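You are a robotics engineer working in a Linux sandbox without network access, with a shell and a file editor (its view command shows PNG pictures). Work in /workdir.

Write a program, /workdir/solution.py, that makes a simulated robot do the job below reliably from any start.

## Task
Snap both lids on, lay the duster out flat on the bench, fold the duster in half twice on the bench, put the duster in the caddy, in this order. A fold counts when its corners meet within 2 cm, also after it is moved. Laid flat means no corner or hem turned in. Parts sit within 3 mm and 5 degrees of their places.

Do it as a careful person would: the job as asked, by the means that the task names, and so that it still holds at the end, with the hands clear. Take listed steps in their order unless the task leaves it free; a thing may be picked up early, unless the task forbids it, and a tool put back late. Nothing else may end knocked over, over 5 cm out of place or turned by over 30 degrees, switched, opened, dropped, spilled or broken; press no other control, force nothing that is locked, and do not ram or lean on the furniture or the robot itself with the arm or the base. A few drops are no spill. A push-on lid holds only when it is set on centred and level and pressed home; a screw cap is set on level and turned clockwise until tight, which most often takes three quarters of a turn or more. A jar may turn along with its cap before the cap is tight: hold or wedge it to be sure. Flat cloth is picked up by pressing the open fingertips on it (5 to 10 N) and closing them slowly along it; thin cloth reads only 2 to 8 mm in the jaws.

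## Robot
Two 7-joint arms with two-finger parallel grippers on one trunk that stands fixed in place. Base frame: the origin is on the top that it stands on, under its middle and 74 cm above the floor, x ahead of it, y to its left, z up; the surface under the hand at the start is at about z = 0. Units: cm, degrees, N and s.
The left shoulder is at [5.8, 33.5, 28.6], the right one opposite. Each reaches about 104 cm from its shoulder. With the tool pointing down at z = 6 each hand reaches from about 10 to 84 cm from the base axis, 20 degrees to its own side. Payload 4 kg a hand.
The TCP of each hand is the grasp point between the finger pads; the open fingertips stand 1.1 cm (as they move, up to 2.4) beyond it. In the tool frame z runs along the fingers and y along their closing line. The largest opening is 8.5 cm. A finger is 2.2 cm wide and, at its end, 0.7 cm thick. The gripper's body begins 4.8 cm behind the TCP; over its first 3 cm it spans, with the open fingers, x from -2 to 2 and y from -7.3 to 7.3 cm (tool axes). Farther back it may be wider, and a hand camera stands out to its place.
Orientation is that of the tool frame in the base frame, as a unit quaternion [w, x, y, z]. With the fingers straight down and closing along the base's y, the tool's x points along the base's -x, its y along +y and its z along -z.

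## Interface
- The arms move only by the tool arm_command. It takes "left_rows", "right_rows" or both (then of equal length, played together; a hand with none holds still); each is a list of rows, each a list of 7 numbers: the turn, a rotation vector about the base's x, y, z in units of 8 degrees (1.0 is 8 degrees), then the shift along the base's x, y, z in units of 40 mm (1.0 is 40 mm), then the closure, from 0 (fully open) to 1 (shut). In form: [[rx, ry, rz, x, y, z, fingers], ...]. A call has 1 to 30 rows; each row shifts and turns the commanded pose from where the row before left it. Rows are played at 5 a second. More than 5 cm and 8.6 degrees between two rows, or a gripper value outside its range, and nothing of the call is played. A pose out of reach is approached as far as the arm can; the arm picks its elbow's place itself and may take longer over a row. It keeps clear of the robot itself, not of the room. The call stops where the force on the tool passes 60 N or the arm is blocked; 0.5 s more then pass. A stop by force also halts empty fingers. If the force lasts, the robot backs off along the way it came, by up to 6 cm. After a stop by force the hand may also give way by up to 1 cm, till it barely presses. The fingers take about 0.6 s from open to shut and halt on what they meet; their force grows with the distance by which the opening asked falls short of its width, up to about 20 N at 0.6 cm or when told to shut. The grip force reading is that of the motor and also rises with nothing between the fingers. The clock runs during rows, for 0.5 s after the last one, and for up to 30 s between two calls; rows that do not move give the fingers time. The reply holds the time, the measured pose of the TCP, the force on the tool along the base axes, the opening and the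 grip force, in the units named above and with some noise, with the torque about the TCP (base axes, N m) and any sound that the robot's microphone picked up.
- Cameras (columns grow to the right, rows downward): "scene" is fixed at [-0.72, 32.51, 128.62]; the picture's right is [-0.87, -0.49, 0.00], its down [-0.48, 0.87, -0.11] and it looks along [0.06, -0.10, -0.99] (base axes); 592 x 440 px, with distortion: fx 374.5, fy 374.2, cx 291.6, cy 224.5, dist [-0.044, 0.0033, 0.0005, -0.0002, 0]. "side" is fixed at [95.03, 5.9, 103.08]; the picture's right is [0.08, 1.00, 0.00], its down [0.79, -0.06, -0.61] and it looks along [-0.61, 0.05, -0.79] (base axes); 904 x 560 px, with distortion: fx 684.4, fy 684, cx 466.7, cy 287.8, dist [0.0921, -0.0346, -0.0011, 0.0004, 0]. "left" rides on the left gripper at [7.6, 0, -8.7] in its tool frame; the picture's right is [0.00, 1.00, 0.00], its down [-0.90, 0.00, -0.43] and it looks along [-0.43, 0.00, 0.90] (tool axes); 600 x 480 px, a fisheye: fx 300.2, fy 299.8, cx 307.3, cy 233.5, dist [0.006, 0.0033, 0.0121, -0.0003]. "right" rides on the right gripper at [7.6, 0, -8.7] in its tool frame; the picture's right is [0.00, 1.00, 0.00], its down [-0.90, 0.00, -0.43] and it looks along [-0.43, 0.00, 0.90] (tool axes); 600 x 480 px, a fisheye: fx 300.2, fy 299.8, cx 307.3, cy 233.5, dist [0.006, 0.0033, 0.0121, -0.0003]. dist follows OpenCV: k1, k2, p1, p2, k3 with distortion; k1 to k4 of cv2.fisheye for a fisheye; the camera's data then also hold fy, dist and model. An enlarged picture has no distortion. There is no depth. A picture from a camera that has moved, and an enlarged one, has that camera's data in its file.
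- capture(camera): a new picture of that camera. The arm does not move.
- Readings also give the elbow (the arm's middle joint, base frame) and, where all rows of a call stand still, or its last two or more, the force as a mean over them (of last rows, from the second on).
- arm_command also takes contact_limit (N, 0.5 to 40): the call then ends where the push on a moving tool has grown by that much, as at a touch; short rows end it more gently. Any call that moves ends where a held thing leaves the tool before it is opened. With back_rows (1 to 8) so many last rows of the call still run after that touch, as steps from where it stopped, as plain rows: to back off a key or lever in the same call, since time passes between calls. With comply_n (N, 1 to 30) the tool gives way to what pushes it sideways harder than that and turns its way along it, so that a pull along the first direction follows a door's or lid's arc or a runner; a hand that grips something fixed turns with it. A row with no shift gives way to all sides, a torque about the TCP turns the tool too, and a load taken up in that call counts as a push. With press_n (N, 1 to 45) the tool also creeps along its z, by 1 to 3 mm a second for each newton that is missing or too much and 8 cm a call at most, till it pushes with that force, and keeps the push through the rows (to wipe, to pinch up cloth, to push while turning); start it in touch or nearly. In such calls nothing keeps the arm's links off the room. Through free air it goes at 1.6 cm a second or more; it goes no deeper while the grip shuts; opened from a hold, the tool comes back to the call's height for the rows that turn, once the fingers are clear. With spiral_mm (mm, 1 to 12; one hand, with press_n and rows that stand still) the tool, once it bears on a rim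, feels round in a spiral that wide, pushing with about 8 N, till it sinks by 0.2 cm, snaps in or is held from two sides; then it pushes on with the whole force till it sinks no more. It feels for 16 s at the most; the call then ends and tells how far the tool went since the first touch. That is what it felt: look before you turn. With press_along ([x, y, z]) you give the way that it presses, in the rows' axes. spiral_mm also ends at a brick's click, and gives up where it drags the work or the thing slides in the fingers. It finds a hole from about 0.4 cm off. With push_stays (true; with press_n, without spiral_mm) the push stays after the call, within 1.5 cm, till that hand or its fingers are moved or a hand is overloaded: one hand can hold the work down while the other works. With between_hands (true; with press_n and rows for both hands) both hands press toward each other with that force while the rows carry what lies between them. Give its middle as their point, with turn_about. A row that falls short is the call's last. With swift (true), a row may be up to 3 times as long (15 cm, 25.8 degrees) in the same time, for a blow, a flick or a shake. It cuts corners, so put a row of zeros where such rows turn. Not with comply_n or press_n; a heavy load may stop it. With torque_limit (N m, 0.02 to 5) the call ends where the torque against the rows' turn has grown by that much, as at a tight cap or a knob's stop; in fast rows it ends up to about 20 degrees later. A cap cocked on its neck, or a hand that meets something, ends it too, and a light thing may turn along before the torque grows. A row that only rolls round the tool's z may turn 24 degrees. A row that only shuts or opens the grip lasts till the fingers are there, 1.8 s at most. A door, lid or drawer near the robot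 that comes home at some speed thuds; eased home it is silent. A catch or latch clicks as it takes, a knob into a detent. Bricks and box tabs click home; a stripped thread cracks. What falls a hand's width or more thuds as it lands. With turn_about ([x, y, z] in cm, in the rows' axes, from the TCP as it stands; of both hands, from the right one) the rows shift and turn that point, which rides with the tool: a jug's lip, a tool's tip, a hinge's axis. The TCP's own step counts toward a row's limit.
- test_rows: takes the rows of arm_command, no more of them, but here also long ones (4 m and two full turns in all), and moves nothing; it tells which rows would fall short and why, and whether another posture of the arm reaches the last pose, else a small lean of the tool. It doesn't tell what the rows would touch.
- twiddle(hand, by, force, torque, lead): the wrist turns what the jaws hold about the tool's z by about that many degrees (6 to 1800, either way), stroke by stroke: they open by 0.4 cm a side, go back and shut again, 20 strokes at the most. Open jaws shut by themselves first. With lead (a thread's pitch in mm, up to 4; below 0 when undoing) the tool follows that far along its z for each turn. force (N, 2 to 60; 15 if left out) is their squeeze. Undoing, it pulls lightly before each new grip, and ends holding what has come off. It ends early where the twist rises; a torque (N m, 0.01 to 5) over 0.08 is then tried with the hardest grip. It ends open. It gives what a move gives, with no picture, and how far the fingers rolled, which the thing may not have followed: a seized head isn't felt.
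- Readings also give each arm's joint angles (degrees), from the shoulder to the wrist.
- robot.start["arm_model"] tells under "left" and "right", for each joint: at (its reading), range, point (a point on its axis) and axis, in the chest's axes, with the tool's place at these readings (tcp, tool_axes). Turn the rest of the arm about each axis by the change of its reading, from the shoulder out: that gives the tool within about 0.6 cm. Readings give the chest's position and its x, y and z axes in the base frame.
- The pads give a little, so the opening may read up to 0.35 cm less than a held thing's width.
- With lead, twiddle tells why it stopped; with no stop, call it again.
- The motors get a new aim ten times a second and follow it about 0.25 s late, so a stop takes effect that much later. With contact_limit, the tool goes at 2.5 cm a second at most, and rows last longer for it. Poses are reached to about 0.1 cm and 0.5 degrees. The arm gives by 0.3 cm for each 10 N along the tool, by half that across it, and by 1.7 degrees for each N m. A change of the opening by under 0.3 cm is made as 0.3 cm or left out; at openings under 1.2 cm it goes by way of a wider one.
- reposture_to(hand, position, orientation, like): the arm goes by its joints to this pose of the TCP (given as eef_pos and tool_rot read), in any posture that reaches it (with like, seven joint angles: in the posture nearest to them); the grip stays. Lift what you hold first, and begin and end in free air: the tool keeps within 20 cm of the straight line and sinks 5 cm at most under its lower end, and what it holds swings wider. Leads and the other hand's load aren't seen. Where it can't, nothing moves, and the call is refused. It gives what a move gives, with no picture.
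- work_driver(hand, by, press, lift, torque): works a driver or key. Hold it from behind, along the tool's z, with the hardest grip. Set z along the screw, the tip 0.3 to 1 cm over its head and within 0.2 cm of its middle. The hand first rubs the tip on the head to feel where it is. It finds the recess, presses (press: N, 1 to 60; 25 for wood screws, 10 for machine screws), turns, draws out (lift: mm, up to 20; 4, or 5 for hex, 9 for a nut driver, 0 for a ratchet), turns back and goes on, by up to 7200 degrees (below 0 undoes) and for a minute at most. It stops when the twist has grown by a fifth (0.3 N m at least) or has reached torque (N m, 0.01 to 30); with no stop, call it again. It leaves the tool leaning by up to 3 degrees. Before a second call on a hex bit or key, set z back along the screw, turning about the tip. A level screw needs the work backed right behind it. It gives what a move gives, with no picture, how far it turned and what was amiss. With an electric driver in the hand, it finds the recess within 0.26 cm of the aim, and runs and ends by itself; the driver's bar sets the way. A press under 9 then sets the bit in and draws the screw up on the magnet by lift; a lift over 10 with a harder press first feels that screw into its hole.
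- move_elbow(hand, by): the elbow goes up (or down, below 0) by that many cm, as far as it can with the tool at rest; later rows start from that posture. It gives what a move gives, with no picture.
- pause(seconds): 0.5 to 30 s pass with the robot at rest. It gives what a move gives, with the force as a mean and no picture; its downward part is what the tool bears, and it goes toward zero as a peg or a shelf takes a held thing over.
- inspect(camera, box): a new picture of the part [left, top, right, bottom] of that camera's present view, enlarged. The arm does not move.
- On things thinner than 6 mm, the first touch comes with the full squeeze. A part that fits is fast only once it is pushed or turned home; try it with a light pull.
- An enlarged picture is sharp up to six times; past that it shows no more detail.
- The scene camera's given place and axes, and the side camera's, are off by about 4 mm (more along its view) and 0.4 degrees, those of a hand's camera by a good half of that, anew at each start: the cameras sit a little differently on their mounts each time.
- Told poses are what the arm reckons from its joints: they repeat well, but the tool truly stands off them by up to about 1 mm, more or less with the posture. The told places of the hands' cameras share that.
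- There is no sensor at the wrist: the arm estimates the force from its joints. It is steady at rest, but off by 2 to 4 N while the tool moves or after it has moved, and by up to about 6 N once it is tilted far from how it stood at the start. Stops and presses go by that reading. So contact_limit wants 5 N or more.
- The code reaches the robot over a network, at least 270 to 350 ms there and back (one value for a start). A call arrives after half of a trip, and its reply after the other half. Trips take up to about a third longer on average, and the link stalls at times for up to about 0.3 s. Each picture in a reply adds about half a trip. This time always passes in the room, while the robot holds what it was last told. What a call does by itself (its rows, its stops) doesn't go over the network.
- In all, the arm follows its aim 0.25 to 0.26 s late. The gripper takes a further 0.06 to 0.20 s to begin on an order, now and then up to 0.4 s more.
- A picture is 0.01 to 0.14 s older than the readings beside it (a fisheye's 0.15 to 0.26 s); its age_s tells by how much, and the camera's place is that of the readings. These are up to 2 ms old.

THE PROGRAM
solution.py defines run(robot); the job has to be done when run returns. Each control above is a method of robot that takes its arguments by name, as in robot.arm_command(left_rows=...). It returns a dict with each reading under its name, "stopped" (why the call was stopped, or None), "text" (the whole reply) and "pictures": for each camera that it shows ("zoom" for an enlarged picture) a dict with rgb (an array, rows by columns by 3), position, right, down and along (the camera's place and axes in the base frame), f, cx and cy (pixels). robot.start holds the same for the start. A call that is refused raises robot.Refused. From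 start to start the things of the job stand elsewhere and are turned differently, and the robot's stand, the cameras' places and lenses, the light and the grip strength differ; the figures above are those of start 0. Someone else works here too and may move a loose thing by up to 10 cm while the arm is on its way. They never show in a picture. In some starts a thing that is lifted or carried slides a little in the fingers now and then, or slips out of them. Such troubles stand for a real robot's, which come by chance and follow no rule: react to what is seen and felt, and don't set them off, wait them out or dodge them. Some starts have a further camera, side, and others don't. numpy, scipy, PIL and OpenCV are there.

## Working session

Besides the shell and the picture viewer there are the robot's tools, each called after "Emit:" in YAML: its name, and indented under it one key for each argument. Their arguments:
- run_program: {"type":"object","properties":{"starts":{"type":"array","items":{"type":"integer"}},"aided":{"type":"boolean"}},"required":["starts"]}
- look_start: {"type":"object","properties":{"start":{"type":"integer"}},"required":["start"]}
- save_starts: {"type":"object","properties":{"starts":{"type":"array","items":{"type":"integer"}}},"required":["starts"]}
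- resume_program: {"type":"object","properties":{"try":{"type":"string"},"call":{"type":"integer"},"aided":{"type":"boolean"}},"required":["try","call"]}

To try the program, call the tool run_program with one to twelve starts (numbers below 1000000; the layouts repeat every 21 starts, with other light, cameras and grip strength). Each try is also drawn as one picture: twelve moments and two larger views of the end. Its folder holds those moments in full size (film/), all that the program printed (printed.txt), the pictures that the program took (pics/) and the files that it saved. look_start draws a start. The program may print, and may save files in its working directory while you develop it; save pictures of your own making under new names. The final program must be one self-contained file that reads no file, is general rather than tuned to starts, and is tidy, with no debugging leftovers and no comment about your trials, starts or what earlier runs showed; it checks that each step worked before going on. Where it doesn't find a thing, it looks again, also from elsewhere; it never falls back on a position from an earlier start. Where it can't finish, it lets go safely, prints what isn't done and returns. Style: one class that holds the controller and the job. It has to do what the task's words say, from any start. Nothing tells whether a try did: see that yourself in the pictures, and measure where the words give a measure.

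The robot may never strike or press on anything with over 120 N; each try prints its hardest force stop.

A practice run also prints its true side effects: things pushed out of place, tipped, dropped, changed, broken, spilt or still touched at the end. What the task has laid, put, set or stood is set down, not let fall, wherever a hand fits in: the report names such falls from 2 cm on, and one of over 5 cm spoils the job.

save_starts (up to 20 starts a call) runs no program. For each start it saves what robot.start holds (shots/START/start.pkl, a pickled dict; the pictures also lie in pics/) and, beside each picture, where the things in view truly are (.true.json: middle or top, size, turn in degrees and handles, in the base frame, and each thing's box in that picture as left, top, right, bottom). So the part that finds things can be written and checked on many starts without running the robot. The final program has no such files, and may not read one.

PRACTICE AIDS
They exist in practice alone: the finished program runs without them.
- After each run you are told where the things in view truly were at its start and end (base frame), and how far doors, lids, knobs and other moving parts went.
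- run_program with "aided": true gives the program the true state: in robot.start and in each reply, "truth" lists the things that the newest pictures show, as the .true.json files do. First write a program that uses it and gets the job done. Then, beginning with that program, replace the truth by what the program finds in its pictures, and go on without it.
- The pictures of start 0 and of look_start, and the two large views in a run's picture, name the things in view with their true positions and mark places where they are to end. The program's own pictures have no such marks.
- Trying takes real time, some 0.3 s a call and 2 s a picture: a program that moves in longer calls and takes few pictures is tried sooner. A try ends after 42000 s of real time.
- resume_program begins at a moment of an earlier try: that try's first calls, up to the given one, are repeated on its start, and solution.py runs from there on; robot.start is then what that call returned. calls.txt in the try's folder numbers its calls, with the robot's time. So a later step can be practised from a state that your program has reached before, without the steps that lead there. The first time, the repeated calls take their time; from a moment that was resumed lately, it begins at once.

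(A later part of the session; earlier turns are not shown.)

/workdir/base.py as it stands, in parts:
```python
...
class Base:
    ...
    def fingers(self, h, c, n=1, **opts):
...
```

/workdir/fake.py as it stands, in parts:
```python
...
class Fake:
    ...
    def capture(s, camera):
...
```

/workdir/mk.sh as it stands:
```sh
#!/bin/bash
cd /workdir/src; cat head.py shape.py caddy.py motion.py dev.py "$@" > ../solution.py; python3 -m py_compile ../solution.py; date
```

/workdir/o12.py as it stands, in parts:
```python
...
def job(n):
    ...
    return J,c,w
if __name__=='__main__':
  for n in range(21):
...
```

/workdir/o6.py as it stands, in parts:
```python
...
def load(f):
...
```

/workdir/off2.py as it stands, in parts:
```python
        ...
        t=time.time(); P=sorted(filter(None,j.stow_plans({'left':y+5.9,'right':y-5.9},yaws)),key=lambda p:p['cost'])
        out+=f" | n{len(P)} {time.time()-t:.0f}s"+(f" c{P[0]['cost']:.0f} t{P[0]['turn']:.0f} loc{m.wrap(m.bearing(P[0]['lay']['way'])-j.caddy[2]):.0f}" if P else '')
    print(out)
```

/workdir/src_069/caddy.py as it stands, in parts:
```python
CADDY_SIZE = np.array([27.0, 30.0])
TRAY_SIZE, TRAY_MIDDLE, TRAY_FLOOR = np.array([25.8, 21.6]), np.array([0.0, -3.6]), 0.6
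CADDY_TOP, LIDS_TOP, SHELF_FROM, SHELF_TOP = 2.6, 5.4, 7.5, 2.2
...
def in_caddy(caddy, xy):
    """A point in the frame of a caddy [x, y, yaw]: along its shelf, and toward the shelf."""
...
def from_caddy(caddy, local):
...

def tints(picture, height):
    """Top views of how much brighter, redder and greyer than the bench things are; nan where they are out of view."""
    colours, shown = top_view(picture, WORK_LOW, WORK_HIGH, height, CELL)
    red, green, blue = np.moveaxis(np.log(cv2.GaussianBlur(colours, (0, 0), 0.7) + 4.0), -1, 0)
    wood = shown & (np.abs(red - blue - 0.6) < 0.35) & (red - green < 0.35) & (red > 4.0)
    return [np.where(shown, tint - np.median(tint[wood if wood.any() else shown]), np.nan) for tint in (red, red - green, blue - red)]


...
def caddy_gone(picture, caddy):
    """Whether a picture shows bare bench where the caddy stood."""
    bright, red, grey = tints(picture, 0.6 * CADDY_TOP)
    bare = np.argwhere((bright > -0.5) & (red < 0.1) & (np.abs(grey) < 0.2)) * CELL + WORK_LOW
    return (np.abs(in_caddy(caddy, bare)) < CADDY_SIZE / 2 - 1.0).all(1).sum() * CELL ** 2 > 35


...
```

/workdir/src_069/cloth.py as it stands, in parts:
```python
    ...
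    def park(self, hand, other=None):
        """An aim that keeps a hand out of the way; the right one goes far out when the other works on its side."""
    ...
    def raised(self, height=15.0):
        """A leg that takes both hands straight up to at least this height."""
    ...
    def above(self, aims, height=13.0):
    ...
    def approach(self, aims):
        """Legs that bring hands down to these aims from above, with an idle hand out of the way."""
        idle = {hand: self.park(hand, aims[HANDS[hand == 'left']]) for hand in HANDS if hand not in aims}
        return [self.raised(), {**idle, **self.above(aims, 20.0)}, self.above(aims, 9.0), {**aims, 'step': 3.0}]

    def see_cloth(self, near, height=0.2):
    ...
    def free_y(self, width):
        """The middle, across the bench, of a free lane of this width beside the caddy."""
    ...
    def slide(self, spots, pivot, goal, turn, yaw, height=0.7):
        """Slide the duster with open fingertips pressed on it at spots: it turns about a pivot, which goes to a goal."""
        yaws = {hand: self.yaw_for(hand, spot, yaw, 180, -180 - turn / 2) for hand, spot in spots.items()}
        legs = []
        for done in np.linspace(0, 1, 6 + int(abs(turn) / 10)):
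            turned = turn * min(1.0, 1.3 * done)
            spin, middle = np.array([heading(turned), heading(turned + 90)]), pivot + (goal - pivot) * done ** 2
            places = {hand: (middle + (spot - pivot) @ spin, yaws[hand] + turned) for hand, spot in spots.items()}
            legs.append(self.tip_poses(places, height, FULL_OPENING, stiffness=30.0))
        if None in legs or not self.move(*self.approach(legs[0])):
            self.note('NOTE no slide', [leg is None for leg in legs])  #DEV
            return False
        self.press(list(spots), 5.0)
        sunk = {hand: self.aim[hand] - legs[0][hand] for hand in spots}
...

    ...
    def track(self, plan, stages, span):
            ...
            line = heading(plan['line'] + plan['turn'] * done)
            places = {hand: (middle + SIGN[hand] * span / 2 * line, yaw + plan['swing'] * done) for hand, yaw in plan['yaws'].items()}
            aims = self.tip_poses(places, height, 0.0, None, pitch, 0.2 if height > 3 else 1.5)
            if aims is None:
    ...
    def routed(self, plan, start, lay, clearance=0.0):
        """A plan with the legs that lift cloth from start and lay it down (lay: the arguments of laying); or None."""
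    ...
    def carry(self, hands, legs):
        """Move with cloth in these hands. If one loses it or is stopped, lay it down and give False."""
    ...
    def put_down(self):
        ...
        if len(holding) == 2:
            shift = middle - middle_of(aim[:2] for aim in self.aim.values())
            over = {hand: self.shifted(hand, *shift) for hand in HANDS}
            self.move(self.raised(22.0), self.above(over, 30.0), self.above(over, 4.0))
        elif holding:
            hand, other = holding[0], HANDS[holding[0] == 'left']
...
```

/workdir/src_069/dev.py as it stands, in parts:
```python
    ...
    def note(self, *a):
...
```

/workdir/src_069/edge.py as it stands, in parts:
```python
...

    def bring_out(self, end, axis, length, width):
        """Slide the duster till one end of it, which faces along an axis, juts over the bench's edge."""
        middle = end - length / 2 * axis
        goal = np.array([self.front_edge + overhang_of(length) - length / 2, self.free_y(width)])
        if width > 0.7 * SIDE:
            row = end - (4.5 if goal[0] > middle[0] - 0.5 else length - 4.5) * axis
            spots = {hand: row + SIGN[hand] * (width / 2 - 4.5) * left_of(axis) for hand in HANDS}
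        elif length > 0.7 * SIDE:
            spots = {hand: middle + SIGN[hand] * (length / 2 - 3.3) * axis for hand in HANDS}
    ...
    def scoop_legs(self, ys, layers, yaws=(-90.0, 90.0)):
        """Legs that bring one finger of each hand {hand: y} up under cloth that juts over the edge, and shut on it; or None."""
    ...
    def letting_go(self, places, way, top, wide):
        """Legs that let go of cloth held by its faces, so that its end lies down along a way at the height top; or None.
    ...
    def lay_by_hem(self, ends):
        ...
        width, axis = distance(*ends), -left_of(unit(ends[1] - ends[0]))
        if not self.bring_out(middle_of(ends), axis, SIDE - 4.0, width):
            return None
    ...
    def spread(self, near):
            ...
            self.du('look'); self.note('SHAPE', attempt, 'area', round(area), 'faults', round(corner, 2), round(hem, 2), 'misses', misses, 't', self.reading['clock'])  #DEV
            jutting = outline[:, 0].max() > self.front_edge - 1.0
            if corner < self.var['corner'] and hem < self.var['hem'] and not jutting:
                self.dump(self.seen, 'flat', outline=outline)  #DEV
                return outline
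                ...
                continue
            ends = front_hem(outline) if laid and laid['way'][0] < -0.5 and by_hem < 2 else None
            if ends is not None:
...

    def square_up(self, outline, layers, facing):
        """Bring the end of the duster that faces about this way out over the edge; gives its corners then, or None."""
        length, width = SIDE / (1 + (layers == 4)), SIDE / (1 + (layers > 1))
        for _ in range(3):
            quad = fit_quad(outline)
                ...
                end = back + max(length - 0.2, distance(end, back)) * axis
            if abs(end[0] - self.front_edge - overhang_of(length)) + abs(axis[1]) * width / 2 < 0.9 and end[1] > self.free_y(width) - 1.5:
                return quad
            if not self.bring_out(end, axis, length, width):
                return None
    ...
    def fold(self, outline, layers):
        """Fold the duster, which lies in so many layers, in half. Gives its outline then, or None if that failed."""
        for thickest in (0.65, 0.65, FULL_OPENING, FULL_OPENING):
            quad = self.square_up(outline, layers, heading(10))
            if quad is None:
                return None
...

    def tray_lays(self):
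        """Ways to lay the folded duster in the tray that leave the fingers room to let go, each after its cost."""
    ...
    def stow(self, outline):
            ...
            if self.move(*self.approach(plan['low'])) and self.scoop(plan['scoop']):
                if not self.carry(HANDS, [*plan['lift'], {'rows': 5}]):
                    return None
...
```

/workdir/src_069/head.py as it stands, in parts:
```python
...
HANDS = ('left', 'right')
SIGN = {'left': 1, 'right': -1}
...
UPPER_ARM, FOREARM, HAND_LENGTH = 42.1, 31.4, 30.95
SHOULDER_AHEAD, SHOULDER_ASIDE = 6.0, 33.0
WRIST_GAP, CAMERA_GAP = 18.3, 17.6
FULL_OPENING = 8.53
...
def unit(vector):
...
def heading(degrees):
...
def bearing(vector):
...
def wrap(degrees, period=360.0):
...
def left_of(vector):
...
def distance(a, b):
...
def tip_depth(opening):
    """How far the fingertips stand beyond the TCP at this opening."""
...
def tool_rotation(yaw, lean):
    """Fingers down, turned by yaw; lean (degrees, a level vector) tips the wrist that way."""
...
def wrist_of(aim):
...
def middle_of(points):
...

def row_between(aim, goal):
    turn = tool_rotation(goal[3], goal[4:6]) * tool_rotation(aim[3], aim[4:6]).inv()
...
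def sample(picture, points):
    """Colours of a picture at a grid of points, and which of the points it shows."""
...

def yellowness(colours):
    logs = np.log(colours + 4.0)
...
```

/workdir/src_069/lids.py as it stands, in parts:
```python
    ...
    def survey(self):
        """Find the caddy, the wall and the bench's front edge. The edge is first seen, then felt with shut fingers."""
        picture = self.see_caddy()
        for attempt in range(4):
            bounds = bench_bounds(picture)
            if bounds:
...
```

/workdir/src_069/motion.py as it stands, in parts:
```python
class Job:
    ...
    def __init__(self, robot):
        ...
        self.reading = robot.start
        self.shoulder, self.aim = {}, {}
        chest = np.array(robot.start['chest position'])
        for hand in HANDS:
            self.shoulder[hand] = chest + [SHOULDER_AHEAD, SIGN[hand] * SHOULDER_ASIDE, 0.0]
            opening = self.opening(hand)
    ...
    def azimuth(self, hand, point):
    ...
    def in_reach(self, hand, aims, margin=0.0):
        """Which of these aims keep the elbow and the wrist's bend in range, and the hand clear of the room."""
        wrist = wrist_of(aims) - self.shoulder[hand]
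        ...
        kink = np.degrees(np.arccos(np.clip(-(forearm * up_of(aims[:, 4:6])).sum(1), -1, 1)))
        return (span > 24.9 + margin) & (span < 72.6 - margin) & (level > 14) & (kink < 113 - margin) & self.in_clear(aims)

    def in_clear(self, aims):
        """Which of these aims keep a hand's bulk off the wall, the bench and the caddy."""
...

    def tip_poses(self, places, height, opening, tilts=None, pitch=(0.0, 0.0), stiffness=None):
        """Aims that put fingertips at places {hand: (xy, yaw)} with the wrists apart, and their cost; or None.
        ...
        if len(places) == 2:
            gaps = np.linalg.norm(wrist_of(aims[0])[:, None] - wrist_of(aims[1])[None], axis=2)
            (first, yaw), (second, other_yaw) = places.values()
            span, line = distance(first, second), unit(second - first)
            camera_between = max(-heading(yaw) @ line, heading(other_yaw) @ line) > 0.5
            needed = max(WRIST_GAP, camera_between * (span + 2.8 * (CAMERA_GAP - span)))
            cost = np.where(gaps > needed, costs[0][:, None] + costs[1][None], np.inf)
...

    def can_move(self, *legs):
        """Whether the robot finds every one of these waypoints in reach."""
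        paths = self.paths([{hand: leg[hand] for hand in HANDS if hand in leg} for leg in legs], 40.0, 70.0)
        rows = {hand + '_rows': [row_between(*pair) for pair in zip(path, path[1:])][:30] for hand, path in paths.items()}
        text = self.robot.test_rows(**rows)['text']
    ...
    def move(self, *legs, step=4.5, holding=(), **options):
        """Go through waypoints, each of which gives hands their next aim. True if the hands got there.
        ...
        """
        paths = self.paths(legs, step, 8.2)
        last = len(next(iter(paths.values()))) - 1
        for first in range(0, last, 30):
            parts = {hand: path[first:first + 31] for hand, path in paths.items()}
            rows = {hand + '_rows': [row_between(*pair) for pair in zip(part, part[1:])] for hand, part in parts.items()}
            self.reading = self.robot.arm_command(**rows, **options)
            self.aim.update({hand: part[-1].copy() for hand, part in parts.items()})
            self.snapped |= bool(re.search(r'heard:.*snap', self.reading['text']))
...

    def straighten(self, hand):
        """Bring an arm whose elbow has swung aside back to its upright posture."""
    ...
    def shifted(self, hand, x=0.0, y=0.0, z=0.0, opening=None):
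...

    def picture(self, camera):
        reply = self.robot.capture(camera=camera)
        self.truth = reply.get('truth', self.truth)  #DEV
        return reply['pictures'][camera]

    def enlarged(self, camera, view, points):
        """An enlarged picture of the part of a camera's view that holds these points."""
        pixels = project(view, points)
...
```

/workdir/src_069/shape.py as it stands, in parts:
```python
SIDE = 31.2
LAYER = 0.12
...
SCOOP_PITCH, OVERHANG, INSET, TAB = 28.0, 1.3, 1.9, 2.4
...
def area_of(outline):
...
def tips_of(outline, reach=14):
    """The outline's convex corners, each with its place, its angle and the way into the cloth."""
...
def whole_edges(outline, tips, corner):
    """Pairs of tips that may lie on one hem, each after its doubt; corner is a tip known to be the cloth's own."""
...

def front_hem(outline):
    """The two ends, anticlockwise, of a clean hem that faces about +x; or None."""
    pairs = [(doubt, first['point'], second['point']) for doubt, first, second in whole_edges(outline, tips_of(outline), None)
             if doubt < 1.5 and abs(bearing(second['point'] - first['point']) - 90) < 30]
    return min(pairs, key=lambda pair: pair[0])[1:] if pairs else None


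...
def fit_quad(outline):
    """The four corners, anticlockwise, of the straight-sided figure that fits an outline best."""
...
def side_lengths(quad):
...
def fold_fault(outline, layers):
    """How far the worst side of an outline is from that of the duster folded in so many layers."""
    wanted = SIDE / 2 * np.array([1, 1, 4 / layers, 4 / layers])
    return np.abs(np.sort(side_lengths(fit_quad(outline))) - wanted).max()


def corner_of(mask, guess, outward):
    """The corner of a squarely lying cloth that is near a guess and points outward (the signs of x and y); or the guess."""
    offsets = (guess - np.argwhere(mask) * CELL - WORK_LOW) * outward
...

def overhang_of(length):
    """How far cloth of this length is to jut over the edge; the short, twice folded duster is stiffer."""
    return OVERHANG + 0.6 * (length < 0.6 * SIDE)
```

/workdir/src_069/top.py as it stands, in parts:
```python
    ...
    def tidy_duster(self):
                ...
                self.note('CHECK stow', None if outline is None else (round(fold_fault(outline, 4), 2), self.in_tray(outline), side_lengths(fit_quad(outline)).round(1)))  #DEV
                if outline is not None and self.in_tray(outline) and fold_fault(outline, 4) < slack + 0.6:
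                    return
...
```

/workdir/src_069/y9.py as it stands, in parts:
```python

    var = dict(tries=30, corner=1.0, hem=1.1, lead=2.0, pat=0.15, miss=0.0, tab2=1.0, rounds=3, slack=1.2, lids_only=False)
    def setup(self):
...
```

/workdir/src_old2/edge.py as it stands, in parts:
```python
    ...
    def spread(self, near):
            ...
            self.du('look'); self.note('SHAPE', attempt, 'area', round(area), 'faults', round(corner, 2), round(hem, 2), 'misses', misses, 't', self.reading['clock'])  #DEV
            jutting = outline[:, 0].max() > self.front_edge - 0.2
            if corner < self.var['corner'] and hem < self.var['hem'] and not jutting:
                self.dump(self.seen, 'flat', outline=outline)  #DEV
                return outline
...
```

```bash
cd /workdir; python3 - <<'EOF'
import re
def sub(f, a, b, n=1):
    s = open('src/' + f).read()
    assert s.count(a) >= 1, (f, a)
    assert n != 1 or s.count(a) == 1, (f, a, s.count(a))
    open('src/' + f, 'w').write(s.replace(a, b))

# ---- head: arm model, camera mount
sub('head.py', '''def row_between(aim, goal):''', '''def arm_chain(model, angles):
    """An arm at these joint angles, from the chest: its joints' axes and places, and its tool's place and rotation."""
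    turn, shift, axes, points = np.eye(3), np.zeros(3), [], []
    for axis, point, angle in zip(model['axis'], model['point'], np.radians(np.subtract(angles, model['at']))):
        axes.append(turn @ unit(axis))
        points.append(turn @ point + shift)
        step = cv2.Rodrigues(angle * axes[-1])[0]
        turn, shift = step @ turn, step @ (shift - points[-1]) + points[-1]
    return np.array(axes), np.array(points), turn @ model['tcp'] + shift, Rotation.from_matrix(turn @ np.transpose(model['tool_axes']))


def row_between(aim, goal):''')
sub('head.py', '''def yellowness(colours):''', '''def axes_of(picture):
    return np.array([picture['right'], picture['down'], picture['along']])


def mount_error(picture, aim):
    """How far a hand's camera sits from its told place, along its own axes, by where it shows the pads' dark edges."""
    edges = np.vstack([np.linspace([0.9, 0.0, 0.0], [-0.9, 0.0, 0.0], 12), np.linspace([-1.1, 0.0, -0.3], [-1.1, 0.0, -2.0], 12)])
    sides = [(edges + [0.0, aim[6] / 2 + inside, tip_depth(aim[6])]) * [1, sign, 1] for inside in (0.07, -0.07) for sign in (-1, 1)]
    points, error = aim[:3] + tool_rotation(aim[3], aim[4:6]).apply(np.vstack(sides)), np.zeros(3)
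    for step in (0.08, 0.02):
        errors = error + step * (np.indices((21, 21, 21)).reshape(3, -1).T - 10) * [1.0, 1.0, 1.6]
        colours, _ = sample(picture, points - (errors @ axes_of(picture))[:, None])
        on_pad, off_pad = np.split(np.log(colours[..., 0] + 10), 2, axis=1)
        contrast = np.clip(off_pad - on_pad, -0.2, 0.8).mean(axis=1)
        error = errors[np.argmax(contrast)]
    return error * (contrast.max() > 0.25)


def yellowness(colours):''')

# ---- shape
sub('shape.py', '''def front_hem(outline):
    """The two ends, anticlockwise, of a clean hem that faces about +x; or None."""
    pairs = [(doubt, first['point'], second['point']) for doubt, first, second in whole_edges(outline, tips_of(outline), None)
             if doubt < 1.5 and abs(bearing(second['point'] - first['point']) - 90) < 30]
    return min(pairs, key=lambda pair: pair[0])[1:] if pairs else None
''', '''def nearly_flat(outline):
    return area_of(outline) > 0.93 * SIDE ** 2 and np.abs(side_lengths(fit_quad(outline)) - SIDE).max() < 2.0


def front_hem(outline, laid):
    """The two ends, anticlockwise, of a hem that faces about +x; or None.

    Unless the duster is nearly flat, that has to be a clean side which hung lowest as it was laid.
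    """
    pairs = [(doubt, first['point'], second['point']) for doubt, first, second in whole_edges(outline, tips_of(outline), None)
             if doubt < 1.5 and abs(bearing(second['point'] - first['point']) - 90) < 30]
    if pairs and laid and laid['way'][0] < -0.5:
        return min(pairs, key=lambda pair: pair[0])[1:]
    quad = fit_quad(outline)
    return max(zip(quad, np.roll(quad, -1, 0)), key=lambda ends: ends[1][1] - ends[0][1]) if nearly_flat(outline) else None
''')
sub('shape.py', '''    """How far the worst side of an outline is from that of the duster folded in so many layers."""
    wanted = SIDE / 2 * np.array([1, 1, 4 / layers, 4 / layers])
    return np.abs(np.sort(side_lengths(fit_quad(outline))) - wanted).max()
''', '''    """How far the worst side of an outline is from that of the duster folded in so many layers.

    A long side counts most: it shows corners that miss each other, a short one only a round crease.
    """
    excess = np.sort(side_lengths(fit_quad(outline))) - SIDE / 2 * np.array([1, 1, 4 / layers, 4 / layers])
    return max(excess.max(), -0.55 * excess.min())
''')

# ---- caddy
sub('caddy.py', '''def tints(picture, height):''', '''def caddy_gap(caddy, xy):
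    """How near the nearest of these points comes to a caddy."""
    return np.linalg.norm(np.maximum(np.abs(in_caddy(caddy, xy)) - CADDY_SIZE / 2, 0.0), axis=-1).min()


def tints(picture, height):''')
sub('caddy.py', "(bright > -0.5) & (red < 0.1) & (np.abs(grey) < 0.2)", "(bright > -0.5) & (np.abs(red) < 0.1) & (np.abs(grey) < 0.2)")

# ---- motion
sub('motion.py', '''        self.shoulder, self.aim = {}, {}
        chest = np.array(robot.start['chest position'])
        for hand in HANDS:
            self.shoulder[hand] = chest + [''', '''        if 'arm_model' not in robot.start: import pickle; robot.start['arm_model'] = pickle.load(open('/workdir/shots/0/start.pkl', 'rb'))['arm_model']  #DEV
        self.shoulder, self.aim, self.mount = {}, {}, {}
        self.chest = np.array(robot.start['chest position'])
        for hand in HANDS:
            self.shoulder[hand] = self.chest + [''')
sub('motion.py', '''keep the elbow and the wrist's bend in range, and the hand clear of the room."""''', '''keep the elbow and the wrist's bend in range, and the elbow and the hand clear of the room."""''')
sub('motion.py', '''        return (span > 24.9 + margin) & (span < 72.6 - margin) & (level > 14) & (kink < 113 - margin) & self.in_clear(aims)
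''', '''        elbow = self.shoulder[hand] + wrist - FOREARM * forearm
        return ((span > 24.9 + margin) & (span < 72.6 - margin) & (level > 14) & (kink < 113 - margin)
                & (elbow[:, 1] > self.wall + ELBOW_RADIUS + 3.0) & self.in_clear(aims))
''')
sub('head.py', "WRIST_GAP, CAMERA_GAP = 18.3, 17.6", "WRIST_GAP, CAMERA_GAP, ARM_GAP, ELBOW_RADIUS = 18.3, 17.6, 12.0, 3.5")
sub('motion.py', '''    def tip_poses(self, places,''', '''    def eased(self, hand, xy, yaw):
        """A place for the fingertips, whose yaw gives way a little where the wrist nears its stop."""
        roll = yaw - self.azimuth(hand, xy) + 180
        return xy, yaw - np.sign(roll) * np.clip(abs(roll) - 155, 0, 25)

    def tip_poses(self, places,''')
sub('motion.py', '''            gaps = np.linalg.norm(wrist_of(aims[0])[:, None] - wrist_of(aims[1])[None], axis=2)
            (first, yaw), (second, other_yaw) = places.values()
            span, line = distance(first, second), unit(second - first)
''', '''            (first, yaw), (second, other_yaw) = places.values()
            span, line = distance(first, second), unit(second - first)
            gaps = (wrist_of(aims[1])[None, :, :2] - wrist_of(aims[0])[:, None, :2]) @ line
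''')
sub('motion.py', '''    def can_move(self, *legs):
        """Whether the robot finds every one of these waypoints in reach."""
        paths = self.paths([{hand: leg[hand] for hand in HANDS if hand in leg} for leg in legs], 40.0, 70.0)
        rows =''', '''    def elbow_path(self, hand, path):
        """Where an elbow will be at each aim of a path, as the joints follow that path with the least motion."""
        angles, elbows = np.array(self.reading[hand + '_joint angles'], float), []
        for aim in [*path[1:], path[-1]]:
            axes, points, tcp, rotation = arm_chain(self.robot.start['arm_model'][hand], angles)
            elbows.append(self.chest + points[3])
            miss = np.r_[aim[:3] - self.chest - tcp, (tool_rotation(aim[3], aim[4:6]) * rotation.inv()).as_rotvec()]
            step = np.linalg.pinv(np.vstack([np.cross(axes, tcp - points).T, axes.T])) @ miss
            angles += np.clip(np.degrees(step), -25, 25)
        return np.array(elbows)

    def clears_wall(self, paths, margin=0.0):
        """Whether the right elbow keeps off the wall along these paths, or at least comes no nearer to it."""
        if 'right' not in paths:
            return True
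        ys = self.elbow_path('right', paths['right'])[:, 1]
        return ys.min() > min(self.wall + ELBOW_RADIUS + margin, ys[0] - 0.5)

    def arms_apart(self, paths):
        """Whether the arms keep clear of each other along these paths."""
        arms = []
        for hand, path in paths.items():
            aims = np.array(path)
            joints = [self.shoulder[hand], self.elbow_path(hand, path), wrist_of(aims), (wrist_of(aims) + aims[:, :3]) / 2]
            arms.append(np.vstack([np.linspace(start, end, 8) for start, end in zip(joints, joints[1:])]))
        self.least = 99 if len(arms) < 2 else np.linalg.norm(arms[0][:, None] - arms[1][None], axis=-1).min()  #DEV
        return len(arms) < 2 or np.linalg.norm(arms[0][:, None] - arms[1][None], axis=-1).min() > ARM_GAP

    def can_move(self, *legs):
        """Whether the arms keep clear through these waypoints, and the robot finds every one of them in reach."""
        legs = [{hand: leg[hand] for hand in HANDS if hand in leg} for leg in legs]
        paths = self.paths(legs, 4.5, 8.2)
        if not (self.clears_wall(paths, 2.0) and self.arms_apart(paths)):
            self.note('TEST model', self.clears_wall(paths, 2.0), self.arms_apart(paths), round(self.least, 1))  #DEV
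            return False
        paths = self.paths(legs, 40.0, 70.0)
        rows =''')
sub('motion.py', '''        paths = self.paths(legs, step, 8.2)
        last =''', '''        paths = self.paths(legs, step, 8.2)
        if not self.clears_wall(paths):
            self.raise_elbow('right')
            self.note('NOTE Wall guard', self.clears_wall(paths))  #DEV
            if not self.clears_wall(paths):
                return False
        last =''')
sub('motion.py', '''    def straighten(self, hand):''', '''    def raise_elbow(self, hand):
        """Swing an elbow that has drifted aside back up, with the hand at rest."""
        try:
            self.reading = self.robot.move_elbow(hand=hand, by=15)
        except self.robot.Refused:
            pass

    def straighten(self, hand):''')
sub('motion.py', '''    def picture(self, camera):
        reply = self.robot.capture(camera=camera)
        self.truth = reply.get('truth', self.truth)  #DEV
        return reply['pictures'][camera]
''', '''    def picture(self, hand):
        """A picture of a hand's camera, with that camera's place set right as far as it is known."""
        picture = self.robot.capture(camera=hand)['pictures'][hand]
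        return {**picture, 'position': picture['position'] + self.mount.get(hand, np.zeros(3)) @ axes_of(picture)}
''')
sub('motion.py', "picture = self.robot.capture(camera=hand)['pictures'][hand]", "picture = self.capture(camera=hand)['pictures'][hand]")
s = open('src/motion.py').read(); i = s.index('\n    def enlarged('); enl = s[i:]; open('src/motion.py', 'w').write(s[:i])
open('src/dev.py', 'a').write(enl + '''    def capture(self, camera):
        reply = self.robot.capture(camera=camera)
        self.truth = reply.get('truth', self.truth)
        return reply
''')
sub('lids.py', '''        """Find the caddy, the wall and the bench's front edge. The edge is first seen, then felt with shut fingers."""
''', '''        """Find the caddy, the wall and the bench's front edge. The edge is first seen, then felt with shut fingers."""
        self.mount = {hand: mount_error(self.picture(hand), self.aim[hand]) for hand in HANDS}
        self.note('MOUNT', {h: v.round(2) for h, v in self.mount.items()})  #DEV
''')

# ---- cloth
sub('cloth.py', '''        """Legs that bring hands down to these aims from above, with an idle hand out of the way."""
        idle = {hand: self.park(hand, aims[HANDS[hand == 'left']]) for hand in HANDS if hand not in aims}
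        return [self.raised(), {**idle, **self.above(aims, 20.0)}, self.above(aims, 9.0), {**aims, 'step': 3.0}]
''', '''        """Legs that bring hands down to these aims from above; two hands turn well apart, and an idle one keeps out of the way."""
        idle = {hand: self.park(hand, aims[HANDS[hand == 'left']]) for hand in HANDS if hand not in aims}
        apart = np.zeros(7)
        if not idle:
            between = (aims['left'] - aims['right'])[:2]
            apart[:2] = unit(between) * np.clip(12.0 - np.linalg.norm(between) / 2, 0.0, 5.0)
        high = self.above({hand: aims[hand] + SIGN[hand] * apart for hand in HANDS if hand in aims}, 20.0)
        return [self.raised(), {**idle, **high}, self.above(aims, 9.0), {**aims, 'step': 3.0}]
''')
sub('cloth.py', '''            legs.append(self.tip_poses(places, height, FULL_OPENING, stiffness=30.0))
''', '''            fingers = [xy + np.array([[1.1, 5.6], [-1.1, 5.6], [1.1, -5.6], [-1.1, -5.6]]) @ [heading(angle), heading(angle + 90)]
                       for xy, angle in places.values()]
            legs.append(self.tip_poses(places, height, FULL_OPENING, stiffness=30.0) if caddy_gap(self.caddy, fingers) else None)
''')
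sub('cloth.py', '''            places = {hand: (middle + SIGN[hand] * span / 2 * line, yaw + plan['swing'] * done) for hand, yaw in plan['yaws'].items()}
''', '''            places = {hand: self.eased(hand, middle + SIGN[hand] * span / 2 * line, yaw + plan['swing'] * done)
                      for hand, yaw in plan['yaws'].items()}
''')
sub('cloth.py', '''            shift = middle - middle_of(aim[:2] for aim in self.aim.values())
            over = {hand: self.shifted(hand, *shift) for hand in HANDS}
            self.move(self.raised(22.0), self.above(over, 30.0), self.above(over, 4.0))
''', '''            now = middle_of(aim[:3] for aim in self.aim.values())
            stages = ([*now[:2], max(now[2], 24.0)], [*middle, max(now[2], 24.0)], [*middle, 4.0])
            self.move(*({hand: self.shifted(hand, *(stage - now)) for hand in HANDS} for stage in stages))
''')

# ---- edge
sub('edge.py', '''    def bring_out(self, end, axis, length, width):
        """Slide the duster till one end of it, which faces along an axis, juts over the bench's edge."""
        middle = end - length / 2 * axis
        goal = np.array([self.front_edge + overhang_of(length) - length / 2, self.free_y(width)])
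        if width > 0.7 * SIDE:
            row = end - (4.5 if goal[0] > middle[0] - 0.5 else length - 4.5) * axis
            spots = {hand: row + SIGN[hand] * (width / 2 - 4.5) * left_of(axis) for hand in HANDS}
''', '''    def bring_out(self, end, axis, length, width, overhang):
        """Slide the duster till one end of it, which faces along an axis, juts so far over the bench's edge."""
        middle = end - length / 2 * axis
        goal = np.array([self.front_edge + overhang - length / 2, self.free_y(width)])
        if width > 0.7 * SIDE:
            row = end - (4.5 if goal[0] > middle[0] - 0.5 else length - 4.5) * axis
            spots = {hand: row + SIGN[hand] * (width / 2 - 5.0) * left_of(axis) for hand in HANDS}
''')
sub('edge.py', "self.bring_out(middle_of(ends), axis, SIDE - 4.0, width):", "self.bring_out(middle_of(ends), axis, SIDE - 4.0, width, OVERHANG):")
sub('edge.py', '''            jutting = outline[:, 0].max() > self.front_edge - 1.0
            if corner < self.var['corner'] and hem < self.var['hem'] and not jutting:
''', '''            jutting = outline[:, 0].max() > self.front_edge - 0.2
            if corner < self.var['corner'] and hem < self.var['hem'] and not jutting and caddy_gap(self.caddy, outline) > 0.8:
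''')
sub('edge.py', "ends = front_hem(outline) if laid and laid['way'][0] < -0.5 and by_hem < 2 else None", "ends = front_hem(outline, laid) if by_hem < 2 + 2 * nearly_flat(outline) else None")
sub('edge.py', '''    def square_up(self, outline, layers, facing):
        """Bring the end of the duster that faces about this way out over the edge; gives its corners then, or None."""
        length, width = SIDE / (1 + (layers == 4)), SIDE / (1 + (layers > 1))
''', '''    def square_up(self, outline, layers, facing, farther):
        """Bring the end of the duster that faces about this way out over the edge; gives its corners then, or None.

        The short, twice folded duster is stiffer and can jut out more.
        """
        length, width = SIDE / (1 + (layers == 4)), SIDE / (1 + (layers > 1))
        overhang = OVERHANG + 0.6 * (layers == 4) + farther
''')
sub('edge.py', "end[0] - self.front_edge - overhang_of(length))", "end[0] - self.front_edge - overhang)")
sub('edge.py', "self.bring_out(end, axis, length, width):", "self.bring_out(end, axis, length, width, overhang):")
s = open('src/shape.py').read(); open('src/shape.py', 'w').write(s[:s.index('\n\ndef overhang_of')])
sub('edge.py', '''        for thickest in (0.65, 0.65, FULL_OPENING, FULL_OPENING):
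            quad = self.square_up(outline, layers, heading(10))
''', '''        for thickest, farther in itertools.product((0.65, FULL_OPENING), (0.0, 1.0)):
            quad = self.square_up(outline, layers, heading(10), farther)
''')
s = open('src/edge.py').read(); s = s[:s.index('    def tray_lays(self):')] + '''    def tray_lays(self, side, askew):
        """Ways to lay the folded duster in the tray, toward one of its sides, that leave the fingers room to let go."""
        half, hang, turn = SIDE / 4 + 0.3, SIDE / 2 - TAB, 90 * side + askew
        taken = np.array([[-half, half], [-half, -half], [half, half], [half, -half], [hang - 2.3, 7.0], [hang - 2.3, -7.0]])
        taken = taken @ [heading(turn), heading(turn + 90)]
        low, high = -TRAY_SIZE / 2 - taken.min(axis=0), TRAY_SIZE / 2 - taken.max(axis=0)
        way = heading(self.caddy[2] + turn)
        for shares in sorted(itertools.product((0.0, -0.35, 0.35), repeat=2), key=np.linalg.norm) if (low < high).all() else ():
            middle = from_caddy(self.caddy, TRAY_MIDDLE + (low + high) / 2 + (high - low) * shares)
            yield {'end': middle + (hang - SIDE / 4) * way, 'way': way, 'hang': hang, 'brush': 1.0,
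                   'floor': TRAY_FLOOR + 0.8, 'pitch': 20.0, 'pace': 1.2}

    def stow_plan(self, scoop, ys, lay, cost):
        """A plan to take the folded duster along scoop legs, at ys, and lay it in the tray; or None."""
        span, turn = ys['left'] - ys['right'], wrap(bearing(lay['way']), 180)
        plan = {'low': scoop[0], 'scoop': scoop, 'yaws': {hand: scoop[-1][hand][3] for hand in HANDS},
                'line': 90.0, 'turn': turn, 'swing': turn, 'span': span, 'cost': cost + 0.1 * abs(turn)}
        places = {hand: self.eased(hand, lay['end'] + SIGN[hand] * span / 2 * heading(90 + turn), yaw + turn)
                  for hand, yaw in plan['yaws'].items()}
        plan['off'] = self.letting_go(places, lay['way'], TRAY_FLOOR + 4 * LAYER, 3.0)
        return plan['off'] and self.routed(plan, np.array([self.front_edge - 1.0, middle_of(ys.values())]), lay, LIDS_TOP)

    def stow_plans(self, ys, yaws):
        """Plans, the cheapest first, to take the folded duster at ys with hands turned by yaws, and lay it in the tray."""
        scoop, plans = self.scoop_legs(ys, 4, yaws), []
        for side, askew in itertools.product(range(4) if scoop else (), range(-24, 25, 8)):
            tried = (self.stow_plan(scoop, ys, lay, 0.5 * abs(askew) + 6 * (side % 2) + 2 * rank)
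                     for rank, lay in enumerate(self.tray_lays(side, askew)))
            plans += itertools.islice(filter(None, tried), 2)
        return sorted(plans, key=lambda plan: plan['cost'])

    def ready_to_stow(self, ys):
        """Bring the hands before the folded duster, turned so that they can also lay it in the tray. Gives the plan for that."""
        for yaws in ((-90.0, 90.0), (90.0, 90.0), (-90.0, -90.0)):
            plans = self.stow_plans(ys, yaws)
            self.note('STOW', yaws, len(plans))  #DEV
            if not plans or not self.move(*self.approach(plans[0]['low'])):
                continue
            for hand in HANDS:
                self.raise_elbow(hand)
            for plan in plans:
                if self.can_move(*plan['scoop'], *plan['lift'], *plan['legs'], *plan['off']):
                    self.note('PLAN cost', round(plan['cost']), 'turn', round(plan['turn']), 'way', round(bearing(plan['lay']['way'])), 'least', round(self.least, 1))  #DEV
                    return plan
            self.move(self.raised(), {hand: self.park(hand) for hand in HANDS})
        raise RuntimeError('the caddy is out of reach')

    def stow(self, outline):
        """Carry the folded duster into the caddy. Gives its outline then, or None if that failed."""
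        for facing, farther in ((180, 0.0), (0, 1.0), (0, 0.0), (0, 1.0)):
            quad = self.square_up(outline, 4, heading(facing), farther)
            if quad is None:
                return None
            low, high = np.sort(quad[np.argsort(quad[:, 0])[2:], 1])
            plan = self.ready_to_stow({'left': high - INSET, 'right': low + INSET})
            if self.scoop(plan['scoop']):
''' + s[s.index("                if not self.carry(HANDS, [*plan['lift'], {'rows': 5}]):"):]
open('src/edge.py', 'w').write(s)
sub('top.py', "fold_fault(outline, 4) < slack + 0.6", "fold_fault(outline, 4) < slack")
sub('y9.py', 'tries=30', 'tries=40')
EOF
./mk.sh cloth.py lids.py edge.py top.py y9.py; tail -32 src/edge.py
```

```text
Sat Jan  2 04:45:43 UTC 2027
            for plan in plans:
                if self.can_move(*plan['scoop'], *plan['lift'], *plan['legs'], *plan['off']):
                    self.note('PLAN cost', round(plan['cost']), 'turn', round(plan['turn']), 'way', round(bearing(plan['lay']['way'])), 'least', round(self.least, 1))  #DEV
                    return plan
            self.move(self.raised(), {hand: self.park(hand) for hand in HANDS})
        raise RuntimeError('the caddy is out of reach')

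    def stow(self, outline):
        """Carry the folded duster into the caddy. Gives its outline then, or None if that failed."""
        for facing, farther in ((180, 0.0), (0, 1.0), (0, 0.0), (0, 1.0)):
            quad = self.square_up(outline, 4, heading(facing), farther)
            if quad is None:
                return None
            low, high = np.sort(quad[np.argsort(quad[:, 0])[2:], 1])
            plan = self.ready_to_stow({'left': high - INSET, 'right': low + INSET})
            if self.scoop(plan['scoop']):
                if not self.carry(HANDS, [*plan['lift'], {'rows': 5}]):
                    return None
                self.gaps('hang', plan['lay']['way']); self.film('hang')  #DEV
                if caddy_gone(self.picture('right'), self.caddy):
                    self.note('NOTE Caddy gone at hang')  #DEV
                    self.put_down()
                    return None
                if not self.carry(HANDS, [*plan['legs'], {'rows': 2}]):
                    return None
                self.gaps('laid', plan['lay']['way'])  #DEV
                self.move(*plan['off'])
                self.outline = outline = self.see_cloth(from_caddy(self.caddy, TRAY_MIDDLE), TRAY_FLOOR + 5 * LAYER)
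                self.gaps('stow', plan['lay']['way']); self.dump(self.seen, 'stow', low=(14, -56), high=(60, 12), outline=outline)  #DEV
                return outline
            self.outline = outline = self.see_cloth(np.array([48.0, (low + high) / 2]), 5 * LAYER)
        return None
```

```bash
cd /workdir; cat > o18.py <<'EOF'
import numpy as np, solution as S, sys, time
from solution import *
from o12 import job
def ik(J, h, aim, q=None, w=np.array([1,1,0,1,1,1,1.])):
    m = J.robot.start['arm_model'][h]; s = -SIGN[h]; az = J.azimuth(h, wrist_of(aim))
    q = np.array([s*az, 30, 0, 80, 0, 70, s*(aim[3]-az+180)], float) if q is None else q.copy()
    for _ in range(40):
        axes, points, tcp, rot = arm_chain(m, q)
        miss = np.r_[aim[:3]-J.chest-tcp, (tool_rotation(aim[3], aim[4:6])*rot.inv()).as_rotvec()]
        q += np.clip(np.degrees(w*(np.linalg.pinv(np.vstack([np.cross(axes, tcp-points).T, axes.T])*w)@miss)), -10, 10)
    return q
def follow(J, h, path):
    m = J.robot.start['arm_model'][h]; q = np.array(J.reading[h+'_joint angles'], float); Q = []
    for aim in path[1:]:
        axes, points, tcp, rot = arm_chain(m, q)
        miss = np.r_[aim[:3]-J.chest-tcp, (tool_rotation(aim[3], aim[4:6])*rot.inv()).as_rotvec()]
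        q = q + np.clip(np.degrees(np.linalg.pinv(np.vstack([np.cross(axes, tcp-points).T, axes.T]))@miss), -25, 25); Q.append(q)
    r = np.array(m['range']); Q = np.array(Q); mar = np.minimum(Q-r[:,0], r[:,1]-Q).min(0)
    return int(np.argmin(mar))+1, round(mar.min())
def evaluate(J, yaws, v=3):
    y = J.free_y(15.6); ys = {'left': y+5.9, 'right': y-5.9}
    P = J.stow_plans(ys, yaws); out = []
    if P:
        J.reading = dict(J.reading)
        for h in HANDS: J.aim[h] = P[0]['low'][h].copy(); J.reading[h+'_joint angles'] = ik(J, h, J.aim[h])
    for p in P:
        paths = J.paths([{h: l[h] for h in HANDS if h in l} for l in [*p['scoop'], *p['lift'], *p['legs'], *p['off']]], 4.5, 8.2)
        wall = J.elbow_path('right', paths['right'])[:, 1].min() - J.wall; J.arms_apart(paths); lim = [follow(J, h, paths[h]) for h in HANDS]
        ok = wall > 5.5 and J.least > 12 and min(l[1] for l in lim) > 0
        out.append((ok, f"{'*' if ok else ' '}c{p['cost']:.0f} t{p['turn']:.0f} w{bearing(p['lay']['way']):.0f} wall{wall:.0f} gap{J.least:.0f} {lim}"))
    return out
if __name__ == '__main__':
    for n in map(int, sys.argv[1:]) if sys.argv[1:] else range(21):
        J, c, w = job(n); t = time.time()
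        print(f'{n:2d} caddy {c.round(0)} tray {S.from_caddy(c,S.TRAY_MIDDLE).round(0)} wall {w:.0f}')
        for yaws in ((-90.0, 90.0), (90.0, 90.0), (-90.0, -90.0)):
            o = evaluate(J, yaws); good = [s for ok, s in o if ok]
            print('    ', yaws, len(o), len(good), good[:1] or [s for _, s in o[:2]], 'rank', [ok for ok, _ in o].index(True) if good else None, f'{time.time()-t:.0f}s', flush=True)
EOF
(python3 o18.py 0 1 2 3 4 5 6 7 8 9 10 > /tmp/a.txt &  python3 o18.py 11 12 13 14 15 16 17 18 19 20 > /tmp/b.txt; wait); cat /tmp/a.txt /tmp/b.txt
```

```text
 0 caddy [ 35. -26.  28.] tray [ 36. -29.] wall -46
     (-90.0, 90.0) 28 9 ['*c28 t12 w12 wall8 gap15 [(7, 2), (6, 15)]'] rank 2 4s
     (90.0, 90.0) 40 17 ['*c41 t28 w28 wall6 gap15 [(6, 27), (6, 24)]'] rank 0 9s
     (-90.0, -90.0) 28 8 ['*c50 t4 w4 wall10 gap20 [(7, 18), (4, 13)]'] rank 6 13s
 1 caddy [ 40. -26.  89.] tray [ 43. -26.] wall -56
     (-90.0, 90.0) 20 12 ['*c20 t-1 w-1 wall21 gap15 [(6, 23), (4, 15)]'] rank 0 3s
     (90.0, 90.0) 36 7 ['*c38 t-1 w-1 wall17 gap20 [(6, 27), (4, 15)]'] rank 0 8s
     (-90.0, -90.0) 24 7 ['*c38 t-1 w-1 wall18 gap20 [(6, 27), (4, 15)]'] rank 0 11s
 2 caddy [ 28. -17. -86.] tray [ 25. -17.] wall -46
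     (-90.0, 90.0) 12 0 [' c22 t4 w4 wall3 gap15 [(7, 9), (4, 0)]', ' c24 t4 w4 wall2 gap15 [(7, 9), (4, 1)]'] rank None 2s
     (90.0, 90.0) 24 8 ['*c39 t4 w4 wall6 gap20 [(6, 27), (4, 1)]'] rank 0 6s
     (-90.0, -90.0) 24 4 ['*c78 t4 w-176 wall12 gap20 [(7, 8), (4, 1)]'] rank 14 9s
 3 caddy [ 29. -32.  97.] tray [ 33. -31.] wall -56
     (-90.0, 90.0) 26 12 ['*c22 t7 w7 wall18 gap15 [(7, 18), (4, 5)]'] rank 0 3s
     (90.0, 90.0) 38 12 ['*c39 t7 w7 wall14 gap19 [(6, 27), (4, 9)]'] rank 0 8s
     (-90.0, -90.0) 28 6 ['*c41 t7 w7 wall16 gap15 [(7, 2), (4, 8)]'] rank 0 12s
 4 caddy [ 31. -25. -72.] tray [ 28. -26.] wall -46
     (-90.0, 90.0) 18 5 ['*c28 t18 w18 wall9 gap13 [(7, 2), (4, 4)]'] rank 0 3s
     (90.0, 90.0) 22 7 ['*c45 t18 w18 wall6 gap16 [(6, 27), (4, 10)]'] rank 1 7s
     (-90.0, -90.0) 17 1 ['*c84 t10 w-170 wall10 gap20 [(7, 1), (4, 1)]'] rank 15 10s
 5 caddy [ 29. -17. -92.] tray [ 26. -17.] wall -46
     (-90.0, 90.0) 12 1 ['*c67 t-2 w178 wall12 gap15 [(7, 6), (4, 1)]'] rank 7 2s
     (90.0, 90.0) 28 5 ['*c41 t-2 w-2 wall6 gap20 [(6, 27), (4, 1)]'] rank 3 6s
     (-90.0, -90.0) 22 5 ['*c80 t-2 w178 wall12 gap20 [(4, 13), (4, 1)]'] rank 12 10s
 6 caddy [ 32. -20. -28.] tray [ 30. -23.] wall -46
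     (-90.0, 90.0) 28 2 ['*c65 t-20 w160 wall10 gap15 [(6, 23), (4, 1)]'] rank 20 4s
     (90.0, 90.0) 40 8 ['*c45 t-4 w-4 wall7 gap20 [(6, 28), (4, 1)]'] rank 4 9s
     (-90.0, -90.0) 28 8 ['*c45 t-4 w-4 wall6 gap20 [(7, 10), (4, 1)]'] rank 3 12s
 7 caddy [ 32. -23.   7.] tray [ 32. -26.] wall -46
     (-90.0, 90.0) 24 20 ['*c16 t7 w7 wall8 gap15 [(7, 16), (4, 3)]'] rank 0 3s
     (90.0, 90.0) 32 21 ['*c35 t7 w7 wall8 gap20 [(6, 27), (4, 10)]'] rank 0 7s
     (-90.0, -90.0) 32 12 ['*c39 t-1 w-1 wall8 gap20 [(7, 18), (4, 2)]'] rank 1 11s
 8 caddy [ 33. -27.  48.] tray [ 36. -29.] wall -46
     (-90.0, 90.0) 18 5 ['*c46 t-34 w-34 wall7 gap15 [(4, 20), (4, 1)]'] rank 6 2s
     (90.0, 90.0) 40 10 ['*c51 t24 w24 wall8 gap16 [(6, 27), (6, 24)]'] rank 10 7s
     (-90.0, -90.0) 18 8 ['*c56 t24 w-156 wall6 gap20 [(7, 1), (4, 3)]'] rank 2 9s
 9 caddy [ 36. -22.  16.] tray [ 37. -26.] wall -46
     (-90.0, 90.0) 28 15 ['*c18 t8 w8 wall10 gap15 [(7, 22), (4, 9)]'] rank 0 4s
     (90.0, 90.0) 34 24 ['*c35 t16 w16 wall7 gap20 [(6, 27), (6, 23)]'] rank 0 8s
     (-90.0, -90.0) 34 10 ['*c38 t8 w8 wall9 gap20 [(7, 9), (4, 14)]'] rank 1 13s
10 caddy [ 33. -19.  55.] tray [ 36. -22.] wall -46
     (-90.0, 90.0) 16 0 [' c24 t-35 w-35 wall4 gap15 [(6, 23), (4, 4)]', ' c25 t-27 w-27 wall4 gap15 [(6, 23), (4, 4)]'] rank None 3s
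     (90.0, 90.0) 40 9 ['*c37 t55 w55 wall10 gap12 [(6, 28), (6, 19)]'] rank 0 8s
     (-90.0, -90.0) 16 3 ['*c69 t-35 w145 wall8 gap20 [(6, 28), (4, 1)]'] rank 9 11s
11 caddy [ 31. -24. 171.] tray [ 31. -21.] wall -46
     (-90.0, 90.0) 28 11 ['*c22 t7 w7 wall6 gap15 [(7, 15), (4, 3)]'] rank 6 4s
     (90.0, 90.0) 40 19 ['*c33 t-9 w-9 wall7 gap20 [(6, 27), (4, 1)]'] rank 0 9s
     (-90.0, -90.0) 28 15 ['*c33 t-9 w-9 wall6 gap20 [(6, 27), (4, 1)]'] rank 0 13s
12 caddy [ 34. -23. 159.] tray [ 35. -20.] wall -46
     (-90.0, 90.0) 28 14 ['*c21 t-5 w-5 wall6 gap15 [(6, 24), (4, 5)]'] rank 5 4s
     (90.0, 90.0) 40 16 ['*c37 t-13 w-13 wall6 gap20 [(6, 27), (4, 1)]'] rank 2 9s
     (-90.0, -90.0) 28 13 ['*c40 t-5 w-5 wall7 gap20 [(6, 27), (4, 2)]'] rank 4 13s
13 caddy [ 31. -30. 165.] tray [ 32. -26.] wall -56
     (-90.0, 90.0) 28 17 ['*c16 t-15 w-15 wall15 gap15 [(6, 23), (4, 1)]'] rank 1 3s
     (90.0, 90.0) 40 17 ['*c34 t-15 w-15 wall17 gap20 [(6, 27), (4, 1)]'] rank 0 8s
     (-90.0, -90.0) 28 16 ['*c34 t-15 w-15 wall18 gap20 [(6, 27), (4, 1)]'] rank 0 12s
14 caddy [  33.  -35. -152.] tray [ 32. -32.] wall -56
     (-90.0, 90.0) 26 5 ['*c26 t12 w12 wall18 gap13 [(7, 14), (4, 6)]'] rank 3 4s
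     (90.0, 90.0) 40 12 ['*c38 t20 w20 wall13 gap14 [(6, 27), (4, 14)]'] rank 2 8s
     (-90.0, -90.0) 26 6 ['*c45 t4 w4 wall15 gap15 [(7, 2), (4, 6)]'] rank 5 12s
15 caddy [ 32. -35.  78.] tray [ 35. -36.] wall -56
     (-90.0, 90.0) 18 10 ['*c29 t-4 w-4 wall16 gap15 [(4, 22), (4, 8)]'] rank 0 3s
     (90.0, 90.0) 36 10 ['*c46 t-4 w-4 wall15 gap20 [(6, 27), (4, 9)]'] rank 3 7s
     (-90.0, -90.0) 16 6 ['*c46 t-4 w-4 wall15 gap18 [(7, 15), (4, 9)]'] rank 0 10s
16 caddy [ 32. -13. 122.] tray [ 35. -11.] wall -46
     (-90.0, 90.0) 18 2 ['*c29 t-34 w-34 wall8 gap15 [(6, 25), (7, 2)]'] rank 9 4s
     (90.0, 90.0) 22 6 ['*c41 t32 w32 wall11 gap20 [(6, 26), (4, 16)]'] rank 2 8s
     (-90.0, -90.0) 36 5 ['*c40 t-58 w122 wall9 gap20 [(6, 21), (4, 2)]'] rank 4 13s
17 caddy [ 33. -20.   4.] tray [ 33. -24.] wall -46
     (-90.0, 90.0) 28 18 ['*c14 t4 w4 wall7 gap15 [(7, 21), (4, 3)]'] rank 0 4s
     (90.0, 90.0) 32 24 ['*c32 t4 w4 wall10 gap20 [(6, 27), (4, 3)]'] rank 0 8s
     (-90.0, -90.0) 36 14 ['*c32 t4 w4 wall9 gap20 [(7, 4), (4, 3)]'] rank 0 12s
18 caddy [ 29. -35.   1.] tray [ 29. -39.] wall -51
     (-90.0, 90.0) 18 10 ['*c71 t-7 w-7 wall15 gap15 [(6, 23), (4, 1)]'] rank 6 3s
     (90.0, 90.0) 2 0 [' c98 t83 w-97 wall11 gap1 [(4, 20), (4, 13)]', ' c100 t83 w-97 wall11 gap1 [(4, 23), (4, 13)]'] rank None 5s
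     (-90.0, -90.0) 12 3 ['*c71 t1 w-179 wall13 gap19 [(6, 27), (4, 2)]'] rank 6 7s
19 caddy [ 39. -18.  82.] tray [ 43. -19.] wall -46
     (-90.0, 90.0) 12 12 ['*c20 t-8 w-8 wall10 gap15 [(6, 23), (4, 14)]'] rank 0 2s
     (90.0, 90.0) 30 10 ['*c39 t-8 w-8 wall10 gap20 [(6, 27), (4, 11)]'] rank 0 6s
     (-90.0, -90.0) 22 12 ['*c39 t-8 w-8 wall10 gap20 [(6, 27), (4, 12)]'] rank 0 9s
20 caddy [ 34. -20.  22.] tray [ 35. -24.] wall -46
     (-90.0, 90.0) 26 11 ['*c21 t14 w14 wall9 gap15 [(7, 14), (4, 8)]'] rank 0 4s
     (90.0, 90.0) 34 22 ['*c35 t22 w22 wall7 gap20 [(6, 28), (6, 21)]'] rank 0 8s
     (-90.0, -90.0) 32 8 ['*c41 t6 w6 wall9 gap20 [(7, 17), (4, 7)]'] rank 4 13s
```

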